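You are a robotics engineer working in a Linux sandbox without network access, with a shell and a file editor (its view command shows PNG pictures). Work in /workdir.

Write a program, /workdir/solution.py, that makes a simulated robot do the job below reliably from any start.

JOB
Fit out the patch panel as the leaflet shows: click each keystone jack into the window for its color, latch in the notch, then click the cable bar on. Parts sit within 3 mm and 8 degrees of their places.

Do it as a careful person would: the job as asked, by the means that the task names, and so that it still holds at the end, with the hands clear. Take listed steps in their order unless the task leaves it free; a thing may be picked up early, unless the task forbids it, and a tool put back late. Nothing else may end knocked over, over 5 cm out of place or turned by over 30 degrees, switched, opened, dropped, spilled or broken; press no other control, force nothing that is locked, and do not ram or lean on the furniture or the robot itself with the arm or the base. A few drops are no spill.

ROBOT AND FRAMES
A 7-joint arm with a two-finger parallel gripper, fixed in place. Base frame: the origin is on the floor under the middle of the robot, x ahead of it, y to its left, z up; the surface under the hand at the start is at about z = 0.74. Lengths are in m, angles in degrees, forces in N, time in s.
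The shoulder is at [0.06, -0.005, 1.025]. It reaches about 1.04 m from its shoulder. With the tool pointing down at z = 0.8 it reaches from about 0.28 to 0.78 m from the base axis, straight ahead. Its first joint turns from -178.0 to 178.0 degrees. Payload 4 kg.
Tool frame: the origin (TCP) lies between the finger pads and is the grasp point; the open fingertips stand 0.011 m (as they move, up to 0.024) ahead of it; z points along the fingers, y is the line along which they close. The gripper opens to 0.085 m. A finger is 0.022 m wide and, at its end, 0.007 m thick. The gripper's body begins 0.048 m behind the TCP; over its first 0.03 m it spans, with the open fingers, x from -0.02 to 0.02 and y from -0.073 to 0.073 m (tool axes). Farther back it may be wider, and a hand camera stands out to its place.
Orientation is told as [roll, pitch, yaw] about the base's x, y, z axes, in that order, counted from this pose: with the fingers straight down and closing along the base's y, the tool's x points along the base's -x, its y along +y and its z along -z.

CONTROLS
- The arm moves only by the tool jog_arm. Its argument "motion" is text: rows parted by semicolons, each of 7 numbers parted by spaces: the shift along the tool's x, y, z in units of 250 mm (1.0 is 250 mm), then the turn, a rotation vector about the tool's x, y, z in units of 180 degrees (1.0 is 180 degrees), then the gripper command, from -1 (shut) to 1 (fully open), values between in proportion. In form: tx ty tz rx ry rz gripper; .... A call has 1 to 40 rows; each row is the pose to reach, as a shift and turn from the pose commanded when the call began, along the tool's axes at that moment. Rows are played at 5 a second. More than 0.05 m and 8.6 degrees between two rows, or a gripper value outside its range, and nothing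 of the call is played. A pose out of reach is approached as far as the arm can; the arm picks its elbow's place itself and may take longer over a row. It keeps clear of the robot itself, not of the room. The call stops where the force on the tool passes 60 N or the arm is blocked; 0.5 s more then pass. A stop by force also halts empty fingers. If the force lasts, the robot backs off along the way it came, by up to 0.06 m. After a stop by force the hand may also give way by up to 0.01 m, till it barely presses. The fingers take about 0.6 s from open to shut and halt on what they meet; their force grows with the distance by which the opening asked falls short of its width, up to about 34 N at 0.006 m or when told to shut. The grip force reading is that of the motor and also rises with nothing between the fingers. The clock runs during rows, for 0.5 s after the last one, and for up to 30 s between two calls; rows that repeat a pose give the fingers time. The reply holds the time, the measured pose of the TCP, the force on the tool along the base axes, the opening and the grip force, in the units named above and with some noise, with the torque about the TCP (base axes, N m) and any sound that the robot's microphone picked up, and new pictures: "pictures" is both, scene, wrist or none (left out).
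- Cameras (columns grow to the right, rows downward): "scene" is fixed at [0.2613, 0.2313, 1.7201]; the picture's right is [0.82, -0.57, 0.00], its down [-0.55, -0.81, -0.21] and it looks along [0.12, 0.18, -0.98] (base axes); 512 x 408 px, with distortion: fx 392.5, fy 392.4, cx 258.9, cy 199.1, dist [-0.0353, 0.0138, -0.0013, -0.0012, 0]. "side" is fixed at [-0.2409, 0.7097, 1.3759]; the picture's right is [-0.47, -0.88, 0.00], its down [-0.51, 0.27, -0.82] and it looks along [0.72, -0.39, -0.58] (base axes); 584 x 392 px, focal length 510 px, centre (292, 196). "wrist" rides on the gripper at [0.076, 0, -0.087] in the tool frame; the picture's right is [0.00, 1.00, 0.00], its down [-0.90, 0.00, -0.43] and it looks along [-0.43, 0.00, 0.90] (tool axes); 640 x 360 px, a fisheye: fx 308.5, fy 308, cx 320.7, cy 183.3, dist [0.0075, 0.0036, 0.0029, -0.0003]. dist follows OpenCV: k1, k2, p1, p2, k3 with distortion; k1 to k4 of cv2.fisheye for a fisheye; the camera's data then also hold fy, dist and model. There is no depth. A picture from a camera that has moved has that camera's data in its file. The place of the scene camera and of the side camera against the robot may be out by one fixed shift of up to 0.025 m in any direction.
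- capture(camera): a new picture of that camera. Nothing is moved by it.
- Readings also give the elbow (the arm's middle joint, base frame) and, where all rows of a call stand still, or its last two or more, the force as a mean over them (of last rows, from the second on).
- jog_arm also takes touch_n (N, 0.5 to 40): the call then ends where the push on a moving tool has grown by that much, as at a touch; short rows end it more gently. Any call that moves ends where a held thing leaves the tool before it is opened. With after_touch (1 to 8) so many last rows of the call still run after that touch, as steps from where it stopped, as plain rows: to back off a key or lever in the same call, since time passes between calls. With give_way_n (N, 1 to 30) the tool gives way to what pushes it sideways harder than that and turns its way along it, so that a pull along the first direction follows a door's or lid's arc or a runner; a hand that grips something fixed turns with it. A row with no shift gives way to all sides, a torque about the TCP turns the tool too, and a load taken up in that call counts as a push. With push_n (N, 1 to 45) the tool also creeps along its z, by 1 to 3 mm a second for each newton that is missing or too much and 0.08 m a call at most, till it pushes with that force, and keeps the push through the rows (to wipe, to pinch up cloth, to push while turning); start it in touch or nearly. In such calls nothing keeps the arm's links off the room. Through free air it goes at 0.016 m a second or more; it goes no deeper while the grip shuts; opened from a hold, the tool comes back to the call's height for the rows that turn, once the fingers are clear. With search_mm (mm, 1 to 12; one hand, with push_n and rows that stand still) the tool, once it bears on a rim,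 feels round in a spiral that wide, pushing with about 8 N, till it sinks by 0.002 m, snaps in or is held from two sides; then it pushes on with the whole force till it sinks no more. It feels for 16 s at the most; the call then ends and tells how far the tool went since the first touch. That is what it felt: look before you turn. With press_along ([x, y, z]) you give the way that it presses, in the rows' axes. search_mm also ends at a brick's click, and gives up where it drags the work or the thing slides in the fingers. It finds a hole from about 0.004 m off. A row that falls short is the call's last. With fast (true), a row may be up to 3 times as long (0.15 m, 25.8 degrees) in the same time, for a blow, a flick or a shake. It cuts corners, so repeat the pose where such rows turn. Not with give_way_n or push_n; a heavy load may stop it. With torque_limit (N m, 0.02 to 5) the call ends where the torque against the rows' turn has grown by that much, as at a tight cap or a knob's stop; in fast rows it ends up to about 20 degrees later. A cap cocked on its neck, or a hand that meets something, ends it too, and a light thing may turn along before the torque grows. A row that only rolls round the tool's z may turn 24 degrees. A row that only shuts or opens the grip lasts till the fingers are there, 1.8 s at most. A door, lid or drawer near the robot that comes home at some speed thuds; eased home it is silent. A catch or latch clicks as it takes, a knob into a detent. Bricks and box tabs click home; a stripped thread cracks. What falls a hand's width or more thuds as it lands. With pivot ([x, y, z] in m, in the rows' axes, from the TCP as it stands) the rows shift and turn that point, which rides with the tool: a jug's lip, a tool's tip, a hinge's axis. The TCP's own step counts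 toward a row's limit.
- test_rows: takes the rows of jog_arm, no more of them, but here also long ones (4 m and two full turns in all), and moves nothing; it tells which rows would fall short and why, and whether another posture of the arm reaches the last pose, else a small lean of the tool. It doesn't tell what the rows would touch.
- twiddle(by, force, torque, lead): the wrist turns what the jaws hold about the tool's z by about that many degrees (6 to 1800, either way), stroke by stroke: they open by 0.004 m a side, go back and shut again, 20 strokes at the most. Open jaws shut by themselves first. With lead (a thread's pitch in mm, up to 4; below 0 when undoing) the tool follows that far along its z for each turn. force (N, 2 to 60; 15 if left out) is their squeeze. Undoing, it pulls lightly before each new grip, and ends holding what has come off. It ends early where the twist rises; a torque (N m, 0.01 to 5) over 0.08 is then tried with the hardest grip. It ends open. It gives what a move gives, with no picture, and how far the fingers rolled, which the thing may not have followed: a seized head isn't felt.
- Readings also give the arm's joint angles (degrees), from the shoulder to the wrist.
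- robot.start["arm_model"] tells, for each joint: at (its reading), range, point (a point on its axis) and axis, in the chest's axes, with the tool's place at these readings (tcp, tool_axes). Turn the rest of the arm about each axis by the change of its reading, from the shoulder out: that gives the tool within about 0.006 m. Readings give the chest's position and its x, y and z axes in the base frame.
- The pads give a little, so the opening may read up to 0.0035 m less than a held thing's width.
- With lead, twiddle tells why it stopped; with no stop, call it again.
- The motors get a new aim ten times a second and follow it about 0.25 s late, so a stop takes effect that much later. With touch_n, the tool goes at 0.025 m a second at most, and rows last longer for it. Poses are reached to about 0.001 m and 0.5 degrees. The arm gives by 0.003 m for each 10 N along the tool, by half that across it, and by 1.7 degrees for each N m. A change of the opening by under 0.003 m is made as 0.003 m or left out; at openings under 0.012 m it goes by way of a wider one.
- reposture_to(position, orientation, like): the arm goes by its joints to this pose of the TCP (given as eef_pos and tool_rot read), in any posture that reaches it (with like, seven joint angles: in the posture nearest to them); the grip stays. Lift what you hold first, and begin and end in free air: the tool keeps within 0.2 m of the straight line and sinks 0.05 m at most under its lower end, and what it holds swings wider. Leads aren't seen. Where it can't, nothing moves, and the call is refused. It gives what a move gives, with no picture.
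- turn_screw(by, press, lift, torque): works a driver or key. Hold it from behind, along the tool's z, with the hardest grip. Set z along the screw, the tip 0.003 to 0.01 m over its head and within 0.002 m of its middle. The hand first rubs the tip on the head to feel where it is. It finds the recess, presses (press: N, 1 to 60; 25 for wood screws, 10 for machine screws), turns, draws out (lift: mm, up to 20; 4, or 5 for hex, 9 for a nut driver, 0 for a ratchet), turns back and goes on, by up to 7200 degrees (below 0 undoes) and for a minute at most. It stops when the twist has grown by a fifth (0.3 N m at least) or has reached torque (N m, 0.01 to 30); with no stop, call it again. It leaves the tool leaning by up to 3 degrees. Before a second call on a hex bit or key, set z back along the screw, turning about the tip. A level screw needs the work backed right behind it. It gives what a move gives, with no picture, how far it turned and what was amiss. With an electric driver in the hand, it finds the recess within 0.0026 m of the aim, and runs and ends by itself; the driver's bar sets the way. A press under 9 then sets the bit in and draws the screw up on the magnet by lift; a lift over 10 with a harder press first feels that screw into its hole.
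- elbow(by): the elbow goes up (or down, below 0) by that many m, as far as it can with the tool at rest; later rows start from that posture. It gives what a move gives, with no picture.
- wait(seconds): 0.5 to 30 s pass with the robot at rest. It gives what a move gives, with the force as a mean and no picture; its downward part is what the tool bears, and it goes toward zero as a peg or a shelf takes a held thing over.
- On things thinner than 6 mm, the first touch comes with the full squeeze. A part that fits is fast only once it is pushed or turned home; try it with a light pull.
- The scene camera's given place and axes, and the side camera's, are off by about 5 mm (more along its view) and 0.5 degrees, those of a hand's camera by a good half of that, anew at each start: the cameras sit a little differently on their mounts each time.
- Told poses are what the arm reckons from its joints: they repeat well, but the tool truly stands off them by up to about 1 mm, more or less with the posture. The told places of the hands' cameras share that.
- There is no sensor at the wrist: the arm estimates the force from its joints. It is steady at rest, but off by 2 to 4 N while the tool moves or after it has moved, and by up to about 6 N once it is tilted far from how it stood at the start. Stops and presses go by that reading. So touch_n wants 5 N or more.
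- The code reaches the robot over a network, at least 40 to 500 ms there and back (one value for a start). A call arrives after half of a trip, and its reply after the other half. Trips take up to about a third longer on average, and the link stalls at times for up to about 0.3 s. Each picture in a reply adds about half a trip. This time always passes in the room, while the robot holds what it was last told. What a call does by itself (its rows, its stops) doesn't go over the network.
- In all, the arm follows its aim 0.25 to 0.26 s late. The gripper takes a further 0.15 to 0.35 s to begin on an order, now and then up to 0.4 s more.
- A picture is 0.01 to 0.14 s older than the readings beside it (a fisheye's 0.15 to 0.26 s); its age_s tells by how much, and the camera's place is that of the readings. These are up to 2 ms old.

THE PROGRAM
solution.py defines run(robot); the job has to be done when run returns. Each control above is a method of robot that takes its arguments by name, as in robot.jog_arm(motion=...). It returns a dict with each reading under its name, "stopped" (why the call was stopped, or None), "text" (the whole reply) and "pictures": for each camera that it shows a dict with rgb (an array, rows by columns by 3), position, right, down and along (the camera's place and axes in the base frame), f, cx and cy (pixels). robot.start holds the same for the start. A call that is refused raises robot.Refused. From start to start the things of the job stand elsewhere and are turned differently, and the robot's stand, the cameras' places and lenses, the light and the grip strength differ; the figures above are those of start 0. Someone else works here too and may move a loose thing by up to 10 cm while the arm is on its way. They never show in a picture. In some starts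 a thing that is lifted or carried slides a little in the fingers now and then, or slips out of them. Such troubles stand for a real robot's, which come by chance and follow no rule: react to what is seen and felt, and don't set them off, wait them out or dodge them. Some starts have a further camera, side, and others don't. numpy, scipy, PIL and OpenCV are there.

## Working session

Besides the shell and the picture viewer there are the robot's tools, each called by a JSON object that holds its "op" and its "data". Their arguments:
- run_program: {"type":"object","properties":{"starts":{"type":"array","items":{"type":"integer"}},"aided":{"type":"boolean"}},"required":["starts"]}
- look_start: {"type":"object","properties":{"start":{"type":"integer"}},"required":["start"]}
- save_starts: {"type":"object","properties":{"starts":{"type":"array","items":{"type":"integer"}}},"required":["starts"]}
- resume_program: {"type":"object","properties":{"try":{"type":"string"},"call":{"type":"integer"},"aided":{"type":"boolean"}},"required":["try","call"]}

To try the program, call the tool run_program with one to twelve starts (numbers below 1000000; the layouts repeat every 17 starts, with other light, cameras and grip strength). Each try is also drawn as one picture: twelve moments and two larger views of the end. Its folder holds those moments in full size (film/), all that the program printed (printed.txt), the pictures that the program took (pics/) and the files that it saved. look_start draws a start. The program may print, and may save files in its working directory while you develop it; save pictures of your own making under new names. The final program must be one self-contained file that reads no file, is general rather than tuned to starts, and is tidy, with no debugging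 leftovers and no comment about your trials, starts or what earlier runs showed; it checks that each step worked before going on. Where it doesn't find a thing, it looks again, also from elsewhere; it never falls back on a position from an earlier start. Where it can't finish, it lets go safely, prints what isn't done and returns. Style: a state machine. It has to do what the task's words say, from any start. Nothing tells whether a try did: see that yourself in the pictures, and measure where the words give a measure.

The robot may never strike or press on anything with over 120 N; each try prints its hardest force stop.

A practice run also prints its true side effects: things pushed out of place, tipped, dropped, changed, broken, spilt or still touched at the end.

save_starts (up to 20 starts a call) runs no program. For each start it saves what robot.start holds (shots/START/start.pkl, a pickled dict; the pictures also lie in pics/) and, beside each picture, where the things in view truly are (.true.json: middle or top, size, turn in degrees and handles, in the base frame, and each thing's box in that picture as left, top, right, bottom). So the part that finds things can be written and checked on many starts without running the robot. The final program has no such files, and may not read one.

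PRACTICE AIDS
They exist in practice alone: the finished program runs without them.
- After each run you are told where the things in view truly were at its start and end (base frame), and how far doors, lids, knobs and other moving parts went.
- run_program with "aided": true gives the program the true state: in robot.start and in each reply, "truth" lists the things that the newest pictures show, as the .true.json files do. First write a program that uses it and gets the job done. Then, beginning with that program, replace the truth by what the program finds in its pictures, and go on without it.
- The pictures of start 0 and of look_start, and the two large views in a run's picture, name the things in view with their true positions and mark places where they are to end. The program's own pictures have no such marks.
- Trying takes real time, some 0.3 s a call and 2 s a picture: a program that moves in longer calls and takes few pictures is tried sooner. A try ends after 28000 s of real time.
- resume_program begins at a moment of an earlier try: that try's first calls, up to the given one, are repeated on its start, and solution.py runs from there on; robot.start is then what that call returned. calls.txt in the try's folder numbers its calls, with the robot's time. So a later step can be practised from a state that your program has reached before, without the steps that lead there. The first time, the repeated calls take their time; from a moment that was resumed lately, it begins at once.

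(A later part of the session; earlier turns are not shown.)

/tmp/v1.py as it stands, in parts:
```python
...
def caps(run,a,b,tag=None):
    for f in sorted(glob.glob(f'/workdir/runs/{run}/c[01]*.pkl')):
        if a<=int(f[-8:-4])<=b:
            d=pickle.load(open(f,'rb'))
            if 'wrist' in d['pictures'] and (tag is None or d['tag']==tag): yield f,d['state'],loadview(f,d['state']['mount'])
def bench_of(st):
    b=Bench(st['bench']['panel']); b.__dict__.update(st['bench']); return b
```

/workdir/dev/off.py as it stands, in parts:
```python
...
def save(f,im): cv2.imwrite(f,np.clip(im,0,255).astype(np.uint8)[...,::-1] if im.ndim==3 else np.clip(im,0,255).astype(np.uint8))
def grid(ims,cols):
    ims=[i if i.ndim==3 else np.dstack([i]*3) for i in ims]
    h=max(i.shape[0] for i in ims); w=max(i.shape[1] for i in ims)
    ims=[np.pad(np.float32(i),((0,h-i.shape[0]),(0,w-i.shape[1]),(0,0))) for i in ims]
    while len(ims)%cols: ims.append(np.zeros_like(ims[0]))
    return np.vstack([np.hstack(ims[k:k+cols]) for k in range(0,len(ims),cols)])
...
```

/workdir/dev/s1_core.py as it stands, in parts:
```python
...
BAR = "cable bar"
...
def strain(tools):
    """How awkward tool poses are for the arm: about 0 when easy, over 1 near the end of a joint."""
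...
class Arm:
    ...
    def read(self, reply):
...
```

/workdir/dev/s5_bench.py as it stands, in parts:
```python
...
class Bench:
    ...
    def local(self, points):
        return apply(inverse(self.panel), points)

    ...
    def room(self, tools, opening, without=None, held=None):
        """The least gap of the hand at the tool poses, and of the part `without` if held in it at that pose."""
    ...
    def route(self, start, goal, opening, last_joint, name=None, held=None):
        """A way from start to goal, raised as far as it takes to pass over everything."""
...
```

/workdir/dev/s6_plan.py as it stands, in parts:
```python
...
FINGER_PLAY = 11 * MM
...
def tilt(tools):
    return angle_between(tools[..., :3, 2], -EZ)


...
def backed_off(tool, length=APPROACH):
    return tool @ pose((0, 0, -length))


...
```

View /workdir/runs/032_start40/film.png

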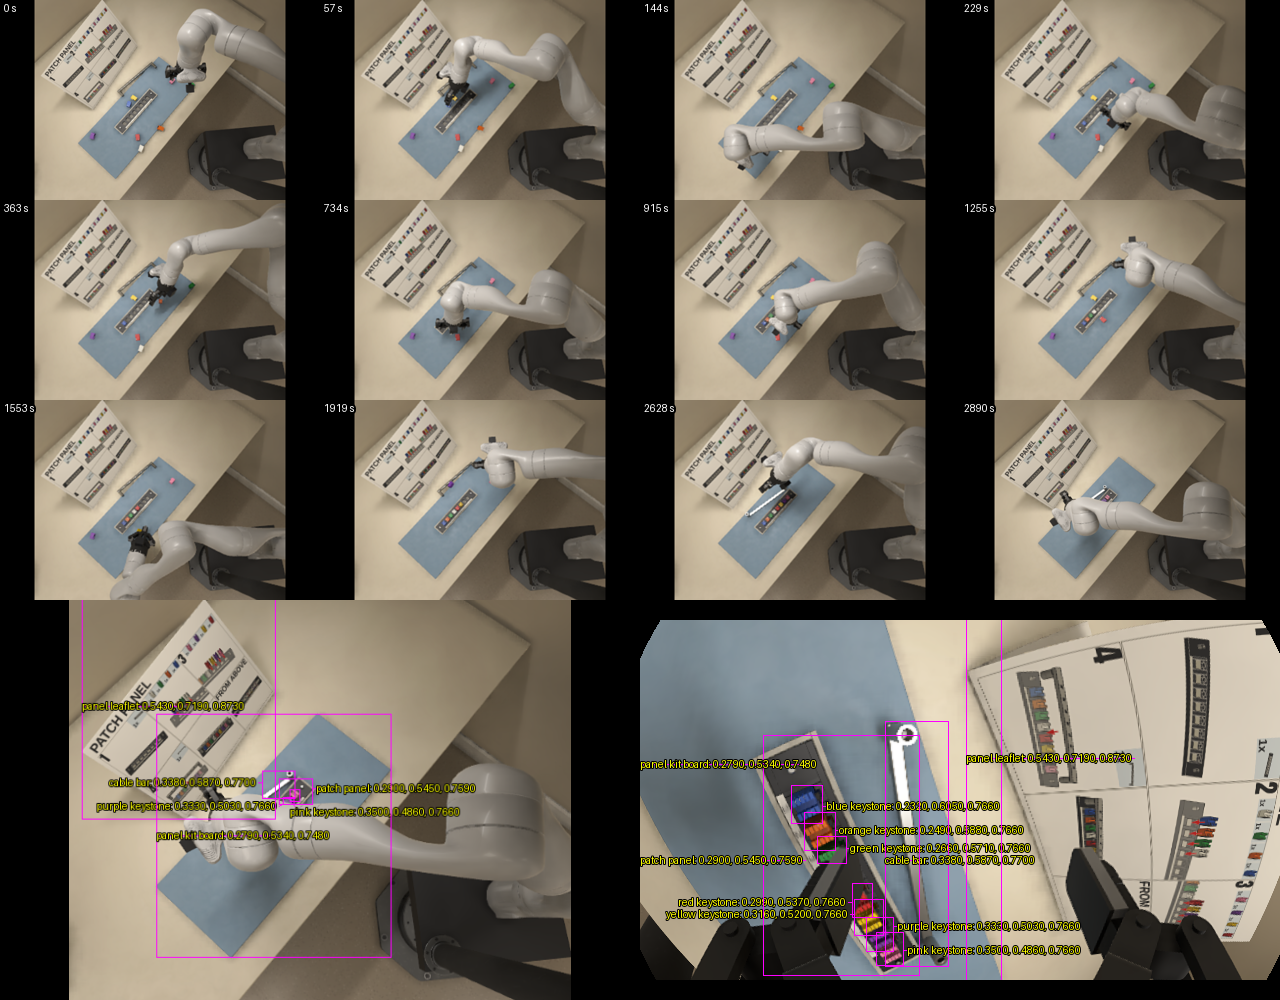

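```bash
cd /workdir && awk '/^locate cable bar/{f=1} f' runs/032_start36/log.txt | grep -v "^locate\|^ *\[" | cut -c1-170 | head -90; cat /tmp/v1.py; cat /tmp/sets.py
```

```text
      confirms cable bar [0.27 0.1  0.28 0.15]
plan cable bar  call 1009 clock 2410 cpu 320
survey cable bar  call 1009 clock 2410 cpu 350
      confirms cable bar [0.27 0.08 0.29 0.13]
plan cable bar  call 1031 clock 2498 cpu 363
survey cable bar  call 1031 clock 2498 cpu 392
      confirms cable bar [0.07 0.06 0.29 0.11]
plan cable bar  call 1053 clock 2585 cpu 404
survey cable bar  call 1053 clock 2585 cpu 432
      confirms cable bar [0.27 0.15 0.32 0.11]
plan cable bar  call 1075 clock 2672 cpu 444
      step move move w 12 tilt 9/9 strain 0.8/0.0 [  7.06 199.64  -5.55] -> [185.47 -15.     1.78]
approach cable bar  call 1076 clock 2672 cpu 445
      follow cable bar [ 0.8   0.08 -0.54] mm [-0.    0.29 -0.04] deg
      confirms cable bar [0.26]
pick cable bar  call 1079 clock 2685 cpu 446
      width 10.1 [0.25 0.52 0.  ] mm [0. 0. 0.] deg
carry cable bar  call 1082 clock 2691 cpu 446
set_down cable bar  call 1084 clock 2699 cpu 446
      confirms cable bar [0.2  0.3  0.31 0.3 ]
plan cable bar  call 1096 clock 2724 cpu 449
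      step roll roll w 15 tilt 38/61 strain 0.0/0.8 [185.82 -14.98   1.97] -> [177.27 -14.95 -11.  ]
approach cable bar  call 1097 clock 2724 cpu 450
      follow cable bar [-0.22  0.03  0.46] mm [-0.    0.22 -0.  ] deg
      confirms cable bar [0.33]
pick cable bar  call 1100 clock 2736 cpu 450
      width 14.8 [ 0.   -0.97 -0.92] mm [0. 0. 0.] deg
roll cable bar  call 1103 clock 2742 cpu 450
set_down cable bar  call 1104 clock 2747 cpu 450
      confirms cable bar [0.35 0.45 0.36 0.44]
plan cable bar  call 1116 clock 2771 cpu 453
      step seat seat w 12 tilt 0/0 strain 0.0/0.0 [179.2  -13.35 -10.48] -> [0. 0. 0.]
approach cable bar  call 1117 clock 2771 cpu 454
      follow cable bar [-0.01 -0.46 -0.1 ] mm [ 0.   -0.    0.44] deg
      confirms cable bar [0.42]
pick cable bar  call 1120 clock 2780 cpu 454
      width 12.0 [-0.16  0.   -0.6 ] mm [0. 0. 0.] deg
carry cable bar  call 1123 clock 2786 cpu 454
DROP cable bar seat [ 8. 25.  0.] -> (array([ 8.34, 25.23, 16.53]), 3)
  SETBACK dropped on purpose
recover cable bar  call 1127 clock 2795 cpu 454
survey cable bar  call 1128 clock 2798 cpu 454
      confirms cable bar [0.48 0.41 0.47 0.39]
plan cable bar  call 1150 clock 2856 cpu 467
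      step seat seat w 12 tilt 0/0 strain 0.0/0.0 [ 7.33 25.19 -5.1 ] -> [0. 0. 0.]
approach cable bar  call 1151 clock 2856 cpu 467
      follow cable bar [-0.65 -0.54 -0.07] mm [ 0.01 -0.    0.  ] deg
      confirms cable bar [0.5]
pick cable bar  call 1154 clock 2866 cpu 468
      width 12.0 [ 0.21  0.   -0.27] mm [0. 0. 0.] deg
carry cable bar  call 1157 clock 2872 cpu 468
DROP cable bar seat [-21. -16.   0.] -> (array([-21.35, -17.21,  16.53]), 3)
  SETBACK dropped on purpose
recover cable bar  call 1161 clock 2880 cpu 468
survey cable bar  call 1162 clock 2883 cpu 468
      confirms cable bar [0.37 0.44 0.35 0.35]
plan cable bar  call 1184 clock 2940 cpu 479
      step seat seat w 12 tilt 0/0 strain 0.0/0.0 [-19.66 -17.12  -5.08] -> [0. 0. 0.]
approach cable bar  call 1185 clock 2940 cpu 480
      follow cable bar [ 0.15 -0.11 -0.03] mm [0.   0.   0.09] deg
      confirms cable bar [0.45]
pick cable bar  call 1188 clock 2951 cpu 480
      width 12.0 [ 0.44  0.   -0.34] mm [0. 0. 0.] deg
carry cable bar  call 1191 clock 2957 cpu 480
DROP cable bar seat [-40.  39.   0.] -> (array([-41.87,  38.65,  10.53]), 0)
  SETBACK dropped on purpose
recover cable bar  call 1195 clock 2965 cpu 480
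survey cable bar  call 1196 clock 2968 cpu 480
      confirms cable bar [0.38 0.41 0.35 0.43]
plan cable bar  call 1218 clock 3025 cpu 492
      step seat seat w 12 tilt 0/0 strain 0.1/0.0 [-41.73  39.29 -10.87] -> [0. 0. 0.]
approach cable bar  call 1219 clock 3025 cpu 492
      follow cable bar [-0.58  0.07 -0.03] mm [ 0.   -0.   -0.46] deg
      confirms cable bar [0.45]
pick cable bar  call 1222 clock 3038 cpu 493
      width 12.0 [-0.56  0.   -0.03] mm [0. 0. 0.] deg
carry cable bar  call 1225 clock 3044 cpu 493
line_up cable bar  call 1227 clock 3048 cpu 493
      panel [-0.99  0.13  0.  ] mm [ 0.    0.   -0.01] deg agree 0.98
      follow cable bar [-0.06  0.39 -0.04] mm [ 0.    0.26 -0.  ] deg
      confirms cable bar [0.62]
enter cable bar  call 1228 clock 3048 cpu 494
check_seat cable bar  call 1235 clock 3062 cpu 494
      follow cable bar [ 0.02 -0.2  -0.04] mm [ 0.    0.   -0.17] deg
      confirms cable bar [0.5]
choose_part cable bar  call 1236 clock 3062 cpu 494
finish cable bar  call 1236 clock 3062 cpu 494
exec(open('/workdir/dev/off.py').read())
def caps(run,a,b,tag=None):
    for f in sorted(glob.glob(f'/workdir/runs/{run}/c[01]*.pkl')):
        if a<=int(f[-8:-4])<=b:
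            d=pickle.load(open(f,'rb'))
            if 'wrist' in d['pictures'] and (tag is None or d['tag']==tag): yield f,d['state'],loadview(f,d['state']['mount'])
def bench_of(st):
    b=Bench(st['bench']['panel']); b.__dict__.update(st['bench']); return b
exec(open('/tmp/v1.py').read())
import re
def groups(run,tags):
    """consecutive captures per state call"""
    L=[(m.group(1),m.group(2),int(m.group(3))) for m in (re.match(r'^(\w+) (None|cable bar|\w+)  call (\d+)',l) for l in open(f'/workdir/runs/{run}/log.txt')) if m]
    for (t,n,c),(_,_,c2) in zip(L,L[1:]):
        if t in tags and c2>c:
            fs=[f for f in (f'/workdir/runs/{run}/c{k:04d}.pkl' for k in range(c+1,c2+1)) if os.path.exists(f)]
            if fs: yield t,n,c,fs,f'/workdir/runs/{run}/'
def load(fs):
    st=pickle.load(open(fs[-1],'rb'))['state']; return [v for v in (loadview(f,st['mount']) for f in fs) if v],bench_of(st),st
```

View /workdir/runs/032_start36/film.png

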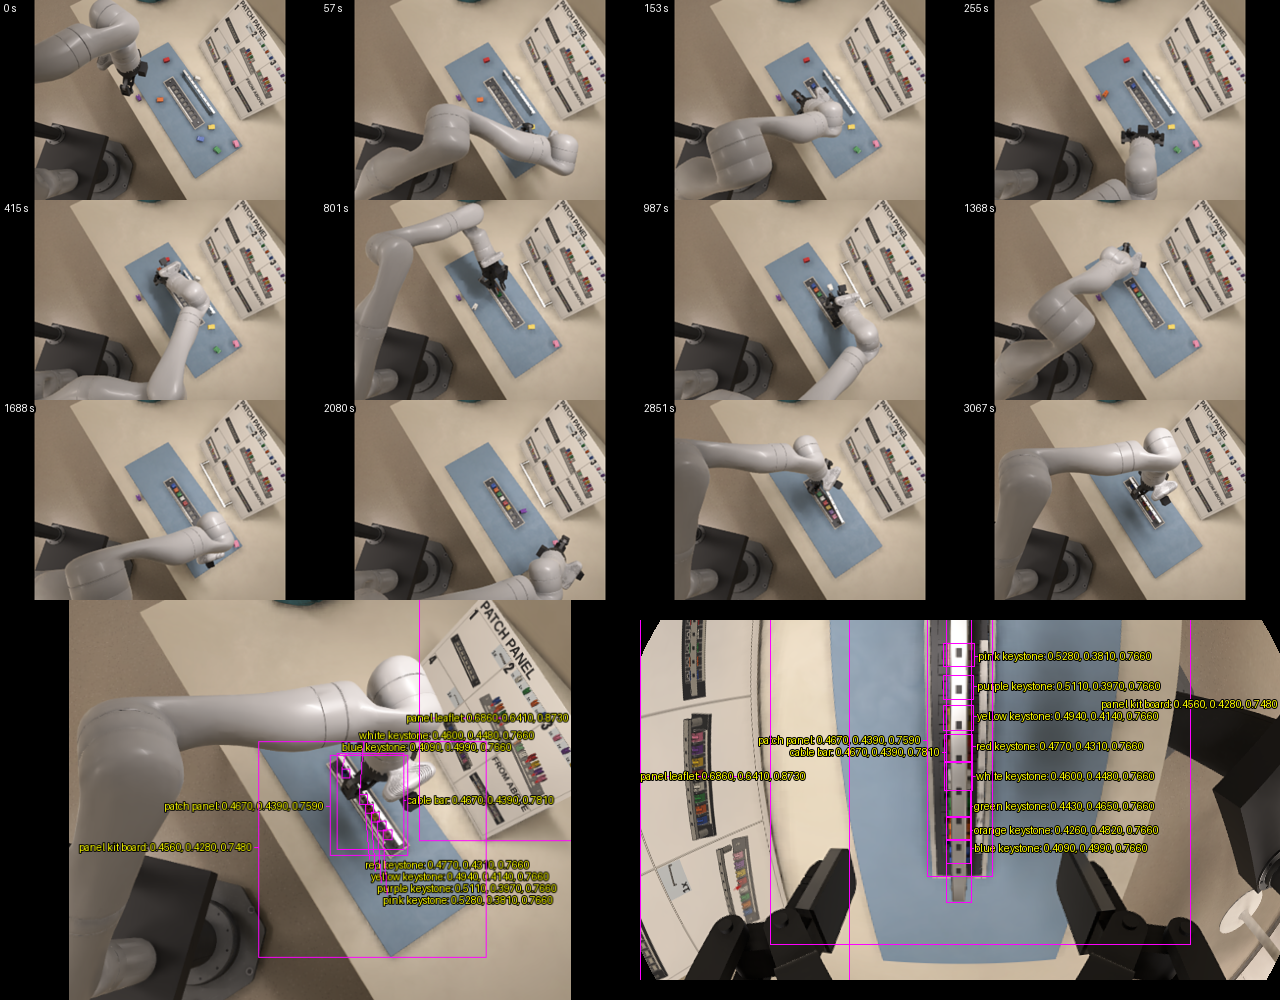

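```bash
cd /workdir && cat > /tmp/t4.py <<'E'
exec(open('/tmp/v1.py').read())
last=None
for f,st,v in caps('032_start36',0,1010):
    t=v.truth.get('cable bar')
    if t:
        b=bench_of(st) if st['bench'] else None
        k=(tuple(np.round(t['centre'],2)),t.get('tilt'))
        if k!=last: print(f[-9:],v.tag,st['name'],t['centre'],t.get('tilt'),b and b.local(np.array(t['centre']))*1e3); last=k
E
python /tmp/t4.py; awk '/^locate white/{f=1} f' runs/032_start36/log.txt | cut -c1-220 | head -60
```

```text
c0002.pkl find_panel None [0.521, 0.493, 0.77] 0 [-5.6569 76.9239 11.    ]
c0275.pkl approach white [0.594, 0.561, 0.749] 98 [  3.1037 174.9695 -10.4654]
c0314.pkl locate white [0.596, 0.562, 0.749] 98 [  3.8095 177.0912 -10.4654]
locate white  call 264 clock 640 cpu 71
      confirms white [0.36 0.59 0.3 ]
plan white  call 271 clock 657 cpu 75
      step move rough w 24 tilt 0/0 strain 0.9/0.0 [-52.29 125.82  -8.99] -> [-18.87 -80.24  -2.22]
approach white  call 272 clock 657 cpu 76
      follow white [ 0.01  0.03 -0.16] mm [-3.11  1.09 -0.31] deg
      confirms white [0.02]
locate white  call 275 clock 668 cpu 76
      confirms white [0.27 0.42 0.33]
plan white  call 282 clock 686 cpu 79
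      step move stand w 17 tilt 9/45 strain 0.3/0.0 [-58.95 124.51 -10.81] -> [ -0.   -91.56 -11.  ]
approach white  call 283 clock 686 cpu 80
      follow white [ 0.25  0.27 -0.35] mm [0.08 0.02 2.21] deg
      confirms white [0.5]
pick white  call 286 clock 697 cpu 80
   [288] {'touch_n': 8} [-63.25 106.41  25.83] F [0.4, 1.8, 1.9] w 0.028  []
      width 17.9 [-0.43  0.    0.09] mm [0. 0. 0.] deg
carry white  call 289 clock 703 cpu 80
   [291] {} [-59.15  97.22 109.73] F [0.4, 0.4, 1.4] w 0.0 stopped in row 6: the held thing left the tool; the commande []
  SETBACK stopped in row 6: the held thing left the tool; the commanded pose is now the measured one
recover white  call 291 clock 707 cpu 81
locate white  call 292 clock 709 cpu 81
      confirms white [0.42 0.41 0.39]
plan white  call 299 clock 723 cpu 84
      step move move w 17 tilt 21/20 strain 0.2/0.0 [-32.23 122.33  -9.22] -> [ 15.41 -95.52  -2.8 ]
approach white  call 300 clock 723 cpu 85
      follow white [ 0.02  0.01 -0.17] mm [ 0.08  0.13 -0.01] deg
      confirms white [0.35]
pick white  call 303 clock 736 cpu 86
   [305] {'touch_n': 8} [-20.21 141.86  15.53] F [0.0, -0.2, 4.4] w 0.0291  []
      width 17.9 [3.07 0.   0.38] mm [0. 0. 0.] deg
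carry white  call 306 clock 742 cpu 86
set_down white  call 308 clock 748 cpu 86
   [309] {'touch_n': 5} [ 36.78 -90.32  22.43] F [-0.3, -0.6, 2.8] w 0.0176 stopped in row 5: the force on the tool changed by as much a []
locate white  call 311 clock 754 cpu 86
      confirms white [0.51 0.49 0.6 ]
plan white  call 318 clock 771 cpu 89
      step move stand w 17 tilt 44/45 strain 0.0/0.2 [ 13.79 -94.91  -1.79] -> [210.   -16.56 -11.  ]
approach white  call 319 clock 771 cpu 90
      follow white [0.01 0.26 0.87] mm [ 0.02  0.03 -0.01] deg
      confirms white [0.49]
pick white  call 323 clock 787 cpu 91
   [325] {'touch_n': 8} [ 50.77 -85.22  17.03] F [3.1, -0.6, 1.8] w 0.0283  []
      width 17.9 [-0.08  0.   -0.48] mm [0. 0. 0.] deg
carry white  call 326 clock 792 cpu 91
DROP white move [-29.  -4.   0.] -> (array([ -48.34, -122.75,   -0.47]), 90)
  SETBACK dropped on purpose
recover white  call 330 clock 803 cpu 91
locate white  call 331 clock 806 cpu 91
      follow white [-1.38 -0.34  0.02] mm [ 0.    0.   -2.93] deg
      window white [-1.68 -0.41  2.03] mm [-1.27 15.82  0.68] deg [0.15 0.1  0.13] [ 0.05 -0.03  0.14]
      confirms white [0.25 0.19 0.11]
locate white  call 338 clock 820 cpu 95
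survey white  call 338 clock 820 cpu 95
locate white  call 351 clock 849 cpu 103
      confirms white [0.42 0.4  0.44]
plan white  call 358 clock 873 cpu 106
      step move move w 28 tilt 15/15 strain 0.0/0.0 [ -55.23 -109.97   -0.67] -> [-44.99 -85.98  -1.7 ]
approach white  call 359 clock 873 cpu 110
      follow white [ 0.18  0.05 -0.18] mm [0.   1.07 0.02] deg
```

```bash
cd /workdir && sed -n '268,278p' runs/032_start36/calls.txt | cut -c1-260; cat > /tmp/t4.py <<'E'
exec(open('/tmp/v1.py').read())
C=list(caps('032_start36',264,283))
for f,st,v in C:
    b=bench_of(st); print(f[-9:],v.tag,b.local(v.tool[:3,3])*1e3,round(tilt(v.tool)),v.arm['joint angles'],{k:(np.round(b.local(np.array(t['centre']))*1e3),t.get('tilt')) for k,t in v.truth.items() if k[:3] in('cab','whi')})
(f0,st0,v0),(f1,st1,v1)=[c for c in C if c[0][-8:-4] in ('0270','0271','0275')][-2:]
b=bench_of(st1); print('bar known',b.local(b.loose[BAR][:3,3])*1e3,b.loose[BAR][2,:3])
s=st1['step']; goal=backed_off(s[2]@s[1][0]); op=s[1][1]+FINGER_PLAY
way=b.route(v0.tool,goal,op,v0.arm['joint angles'][-1])
for t in way: print(b.local(t[:3,3])*1e3,round(tilt(t)),'room %.0f'%(1e3*b.room([t],op)),'strain %.1f'%strain(t))
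save('/tmp/a.png',grid([v.rgb for f,st,v in C][:6],2))
E
python /tmp/t4.py
```

```text
268 645.8 s jog_arm
269 646.1 s capture
270 651.3 s jog_arm
271 651.5 s capture
272 656.8 s jog_arm
273 657.1 s capture
274 661.5 s test_rows
275 663.6 s jog_arm
276 668.1 s jog_arm
277 668.3 s capture
278 670.8 s jog_arm
c0264.pkl check_seat [-35.4713  -1.1936  75.0346] 0 [32.8, 56.7, -39.7, 66.9, 35.2, 67.9, 62.6] {'white keystone': (array([-63., 116.,  -6.]), 70), 'cable bar': (array([-0., 75., 11.]), 0)}
c0267.pkl locate [-51.9279  86.6194  43.2346] 28 [40.6, 52.2, -21.3, 84.1, 50.5, 24.6, 27.1] {'white keystone': (array([-63., 116.,  -6.]), 70), 'cable bar': (array([-0., 75., 11.]), 0)}
c0269.pkl locate [-66.8572 102.3791  48.2346] 14 [53.4, 62.7, -11.2, 48.9, 24.8, 63.4, -28.1] {'white keystone': (array([-63., 116.,  -6.]), 70), 'cable bar': (array([-0., 75., 11.]), 0)}
c0271.pkl locate [-60.6261  87.9578  43.9346] 28 [56.0, 50.0, 4.4, 84.0, 2.2, 18.6, -95.6] {'white keystone': (array([-63., 116.,  -6.]), 70), 'cable bar': (array([-0., 75., 11.]), 0)}
c0275.pkl approach [-65.8004 108.9558  69.1346] 0 [49.8, 72.3, -13.7, 21.6, 13.0, 86.6, -31.2] {'white keystone': (array([-63., 113.,  -4.]), 52), 'cable bar': (array([  3., 175., -10.]), 98)}
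c0278.pkl locate [-65.7165  86.682   51.1346] 28 [56.5, 49.2, 4.4, 83.9, 2.3, 19.5, -96.3] {'white keystone': (array([-63., 113.,  -4.]), 52), 'cable bar': (array([  3., 175., -10.]), 98)}
c0280.pkl locate [-50.4515 100.9745  54.7346] 14 [35.1, 62.7, -31.5, 54.1, 22.2, 57.7, 1.6] {'white keystone': (array([-63., 113.,  -4.]), 52), 'cable bar': (array([  3., 175., -10.]), 98)}
c0282.pkl locate [-57.6544  84.7068  50.3346] 28 [39.6, 52.0, -24.6, 84.4, 55.2, 26.9, 23.3] {'white keystone': (array([-63., 113.,  -4.]), 52), 'cable bar': (array([  3., 175., -10.]), 98)}
bar known [  0.2705  75.8852 -10.8381] [-0.0006  0.0114  0.9999]
[-60.6261  87.9578  57.2679] 28 room -3 strain 0.0
[-60.6261  87.9578  70.6013] 28 room 5 strain 0.0
[-60.6261  87.9578  83.9346] 28 room 19 strain 0.0
[-60.967   89.3582  83.9346] 26 room 19 strain 0.0
[-61.3211  90.8127  83.9346] 24 room 19 strain 0.0
[-61.6985  92.3629  83.9346] 22 room 19 strain 0.0
[-62.1039  94.0287  83.9346] 20 room 20 strain 0.0
[-62.5359  95.8032  83.9346] 18 room 21 strain 0.0
[-62.9866  97.6548  83.9346] 15 room 22 strain 0.0
[-63.4442  99.5344  83.9346] 13 room 23 strain 0.1
[-63.8949 101.386   83.9346] 10 room 24 strain 0.2
[-64.3269 103.1606  83.9346] 8 room 25 strain 0.3
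[-64.7324 104.8263  83.9346] 6 room 26 strain 0.5
[-65.1097 106.3765  83.9346] 4 room 27 strain 0.7
[-65.4638 107.831   83.9346] 2 room 28 strain 0.9
[-65.3904 105.9131  83.3356] 0 room 28 strain 1.1
[-65.8047 109.2314  68.9643] 0 room 16 strain 1.2
```

View /tmp/a.png

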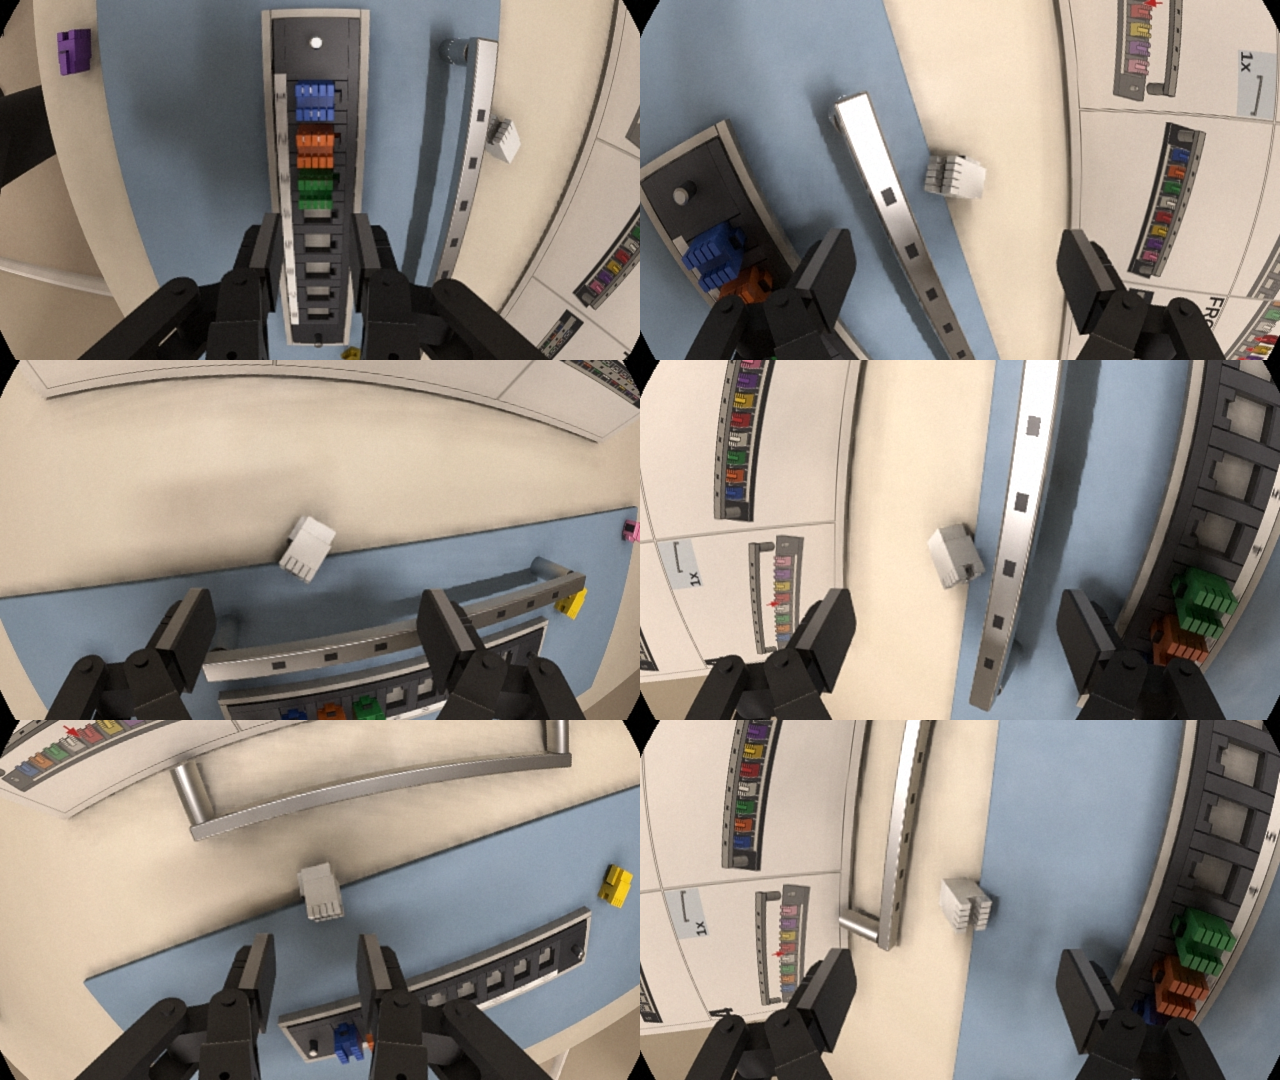

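```bash
cd /workdir/dev && cat x_base.py; cat x_pop.py | head -30; grep -n "arm.grip(" s7_job.py; grep -n "1116 \|1117 \|1118 \|1119 \|1120 \|1121 \|1122 " ../runs/032_start40/calls.txt; sed -n '1118,1140p' ../runs/032_start40/calls.txt
```

```text
def restore(robot,f):
    import pickle
    rec=Recorder(robot); d=pickle.load(open(f,'rb')); st=d['state']
    rec.start=rec.last=dict(d['arm'],pictures=d['pictures'])
    job=Job(rec); rec.job=job
    b=Bench(st['bench']['panel']); b.__dict__.update(st['bench']); job.bench=b; job.mount=st['mount']; job.name=job.wanted=st['name']; job.held=st['held']
    s=st['step']; job.step=s and Step(s[0],Grip(*s[1]),*s[2:])
    job.arm.asked_opening=0 if job.held is not None else job.arm.opening
    job.arm.clicks=st.get('clicks',len(b.seated)); job.arm.pops=st.get('pops',0)
    job.leads={n:[p] for n,p in b.glimpsed.items()}
    return job,rec

def shove(job,rec,name,d):
    arm,b=job.arm,job.bench; seat=b.seat(name); d=np.array(d,float)
    arm.grip(0)
    back=np.abs(d)@(0.022,0.020,0)
    tools=[seat@pose(np.r_[-d[:2]*back,0.0283-0.006+TIP])@turn(EZ,h)@TOOL_DOWN for h in (0,180)]
    tool=min(tools,key=strain)
    job.go(shifted(tool,EZ*.03)); arm.move(tool,step=.005,touch_n=6); p=arm.pops
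    for k in range(2,16):
        arm.move(shifted(tool,b.panel[:3,:3]@d*k*1.5*MM),step=.002)
        log('shove',k,rec.last['ft_force'])
        if arm.pops>p:
            arm.move(shifted(tool,b.panel[:3,:3]@d*(k+2)*1.5*MM),step=.002); break
    arm.move(tool,step=.004); arm.lift(.06)
def run(robot):
    job,rec=restore(robot,'/workdir/runs/023_start17/c0175.pkl'); job.arm.clicks=3
    job.check_seat()
    _l=Job.locate
    def loc(s): return None if s.name=='white' else _l(s)
    Job.locate=loc
    for name,d in (('blue',(1,0,0)),('green',(-1,0,0)),('blue',(1,0,0))):
        shove(job,rec,name,d); log('=== shoved',name,d,job.arm.clicks,job.arm.pops)
        j=Job.__new__(Job); j.__dict__.update(job.__dict__); j.visits=collections.Counter(); rec.job=j
        drive(j,rec,'choose_part'); log('=== after',job.arm.clicks,job.arm.pops)
125:        self.arm.grip(width + FINGER_PLAY)
154:            self.arm.grip(FULL_OPENING)
199:        self.arm.grip(FULL_OPENING)
227:        self.arm.grip(FULL_OPENING)
254:        self.arm.grip(FULL_OPENING)
294:        self.arm.grip(step.grip.width + FINGER_PLAY)
311:        arm.grip(0)
394:        arm.grip(0)
403:        arm.grip(0.03)
418:        self.arm.grip(FULL_OPENING)
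473:            arm.grip(FULL_OPENING)
1116:1116 2518.4 s capture
1117:1117 2521.1 s jog_arm
1118:1118 2521.2 s capture
1119:1119 2526.2 s jog_arm
1120:1120 2526.3 s capture
1121:1121 2529.7 s test_rows
1122:1122 2531.7 s jog_arm
1118 2521.2 s capture
1119 2526.2 s jog_arm
1120 2526.3 s capture
1121 2529.7 s test_rows
1122 2531.7 s jog_arm
1123 2536.2 s jog_arm
1124 2536.3 s capture
1125 2538.2 s jog_arm
1126 2539.8 s jog_arm
1127 2541.6 s jog_arm
1128 2542.8 s jog_arm
1129 2547.3 s jog_arm
1130 2549.0 s jog_arm
1131 2550.8 s jog_arm
1132 2551.6 s jog_arm
1133 2553.5 s jog_arm
1134 2555.9 s jog_arm
1135 2559.6 s jog_arm
1136 2559.7 s capture
1137 2564.0 s jog_arm
1138 2564.2 s capture
1139 2567.7 s jog_arm
1140 2567.8 s capture
```

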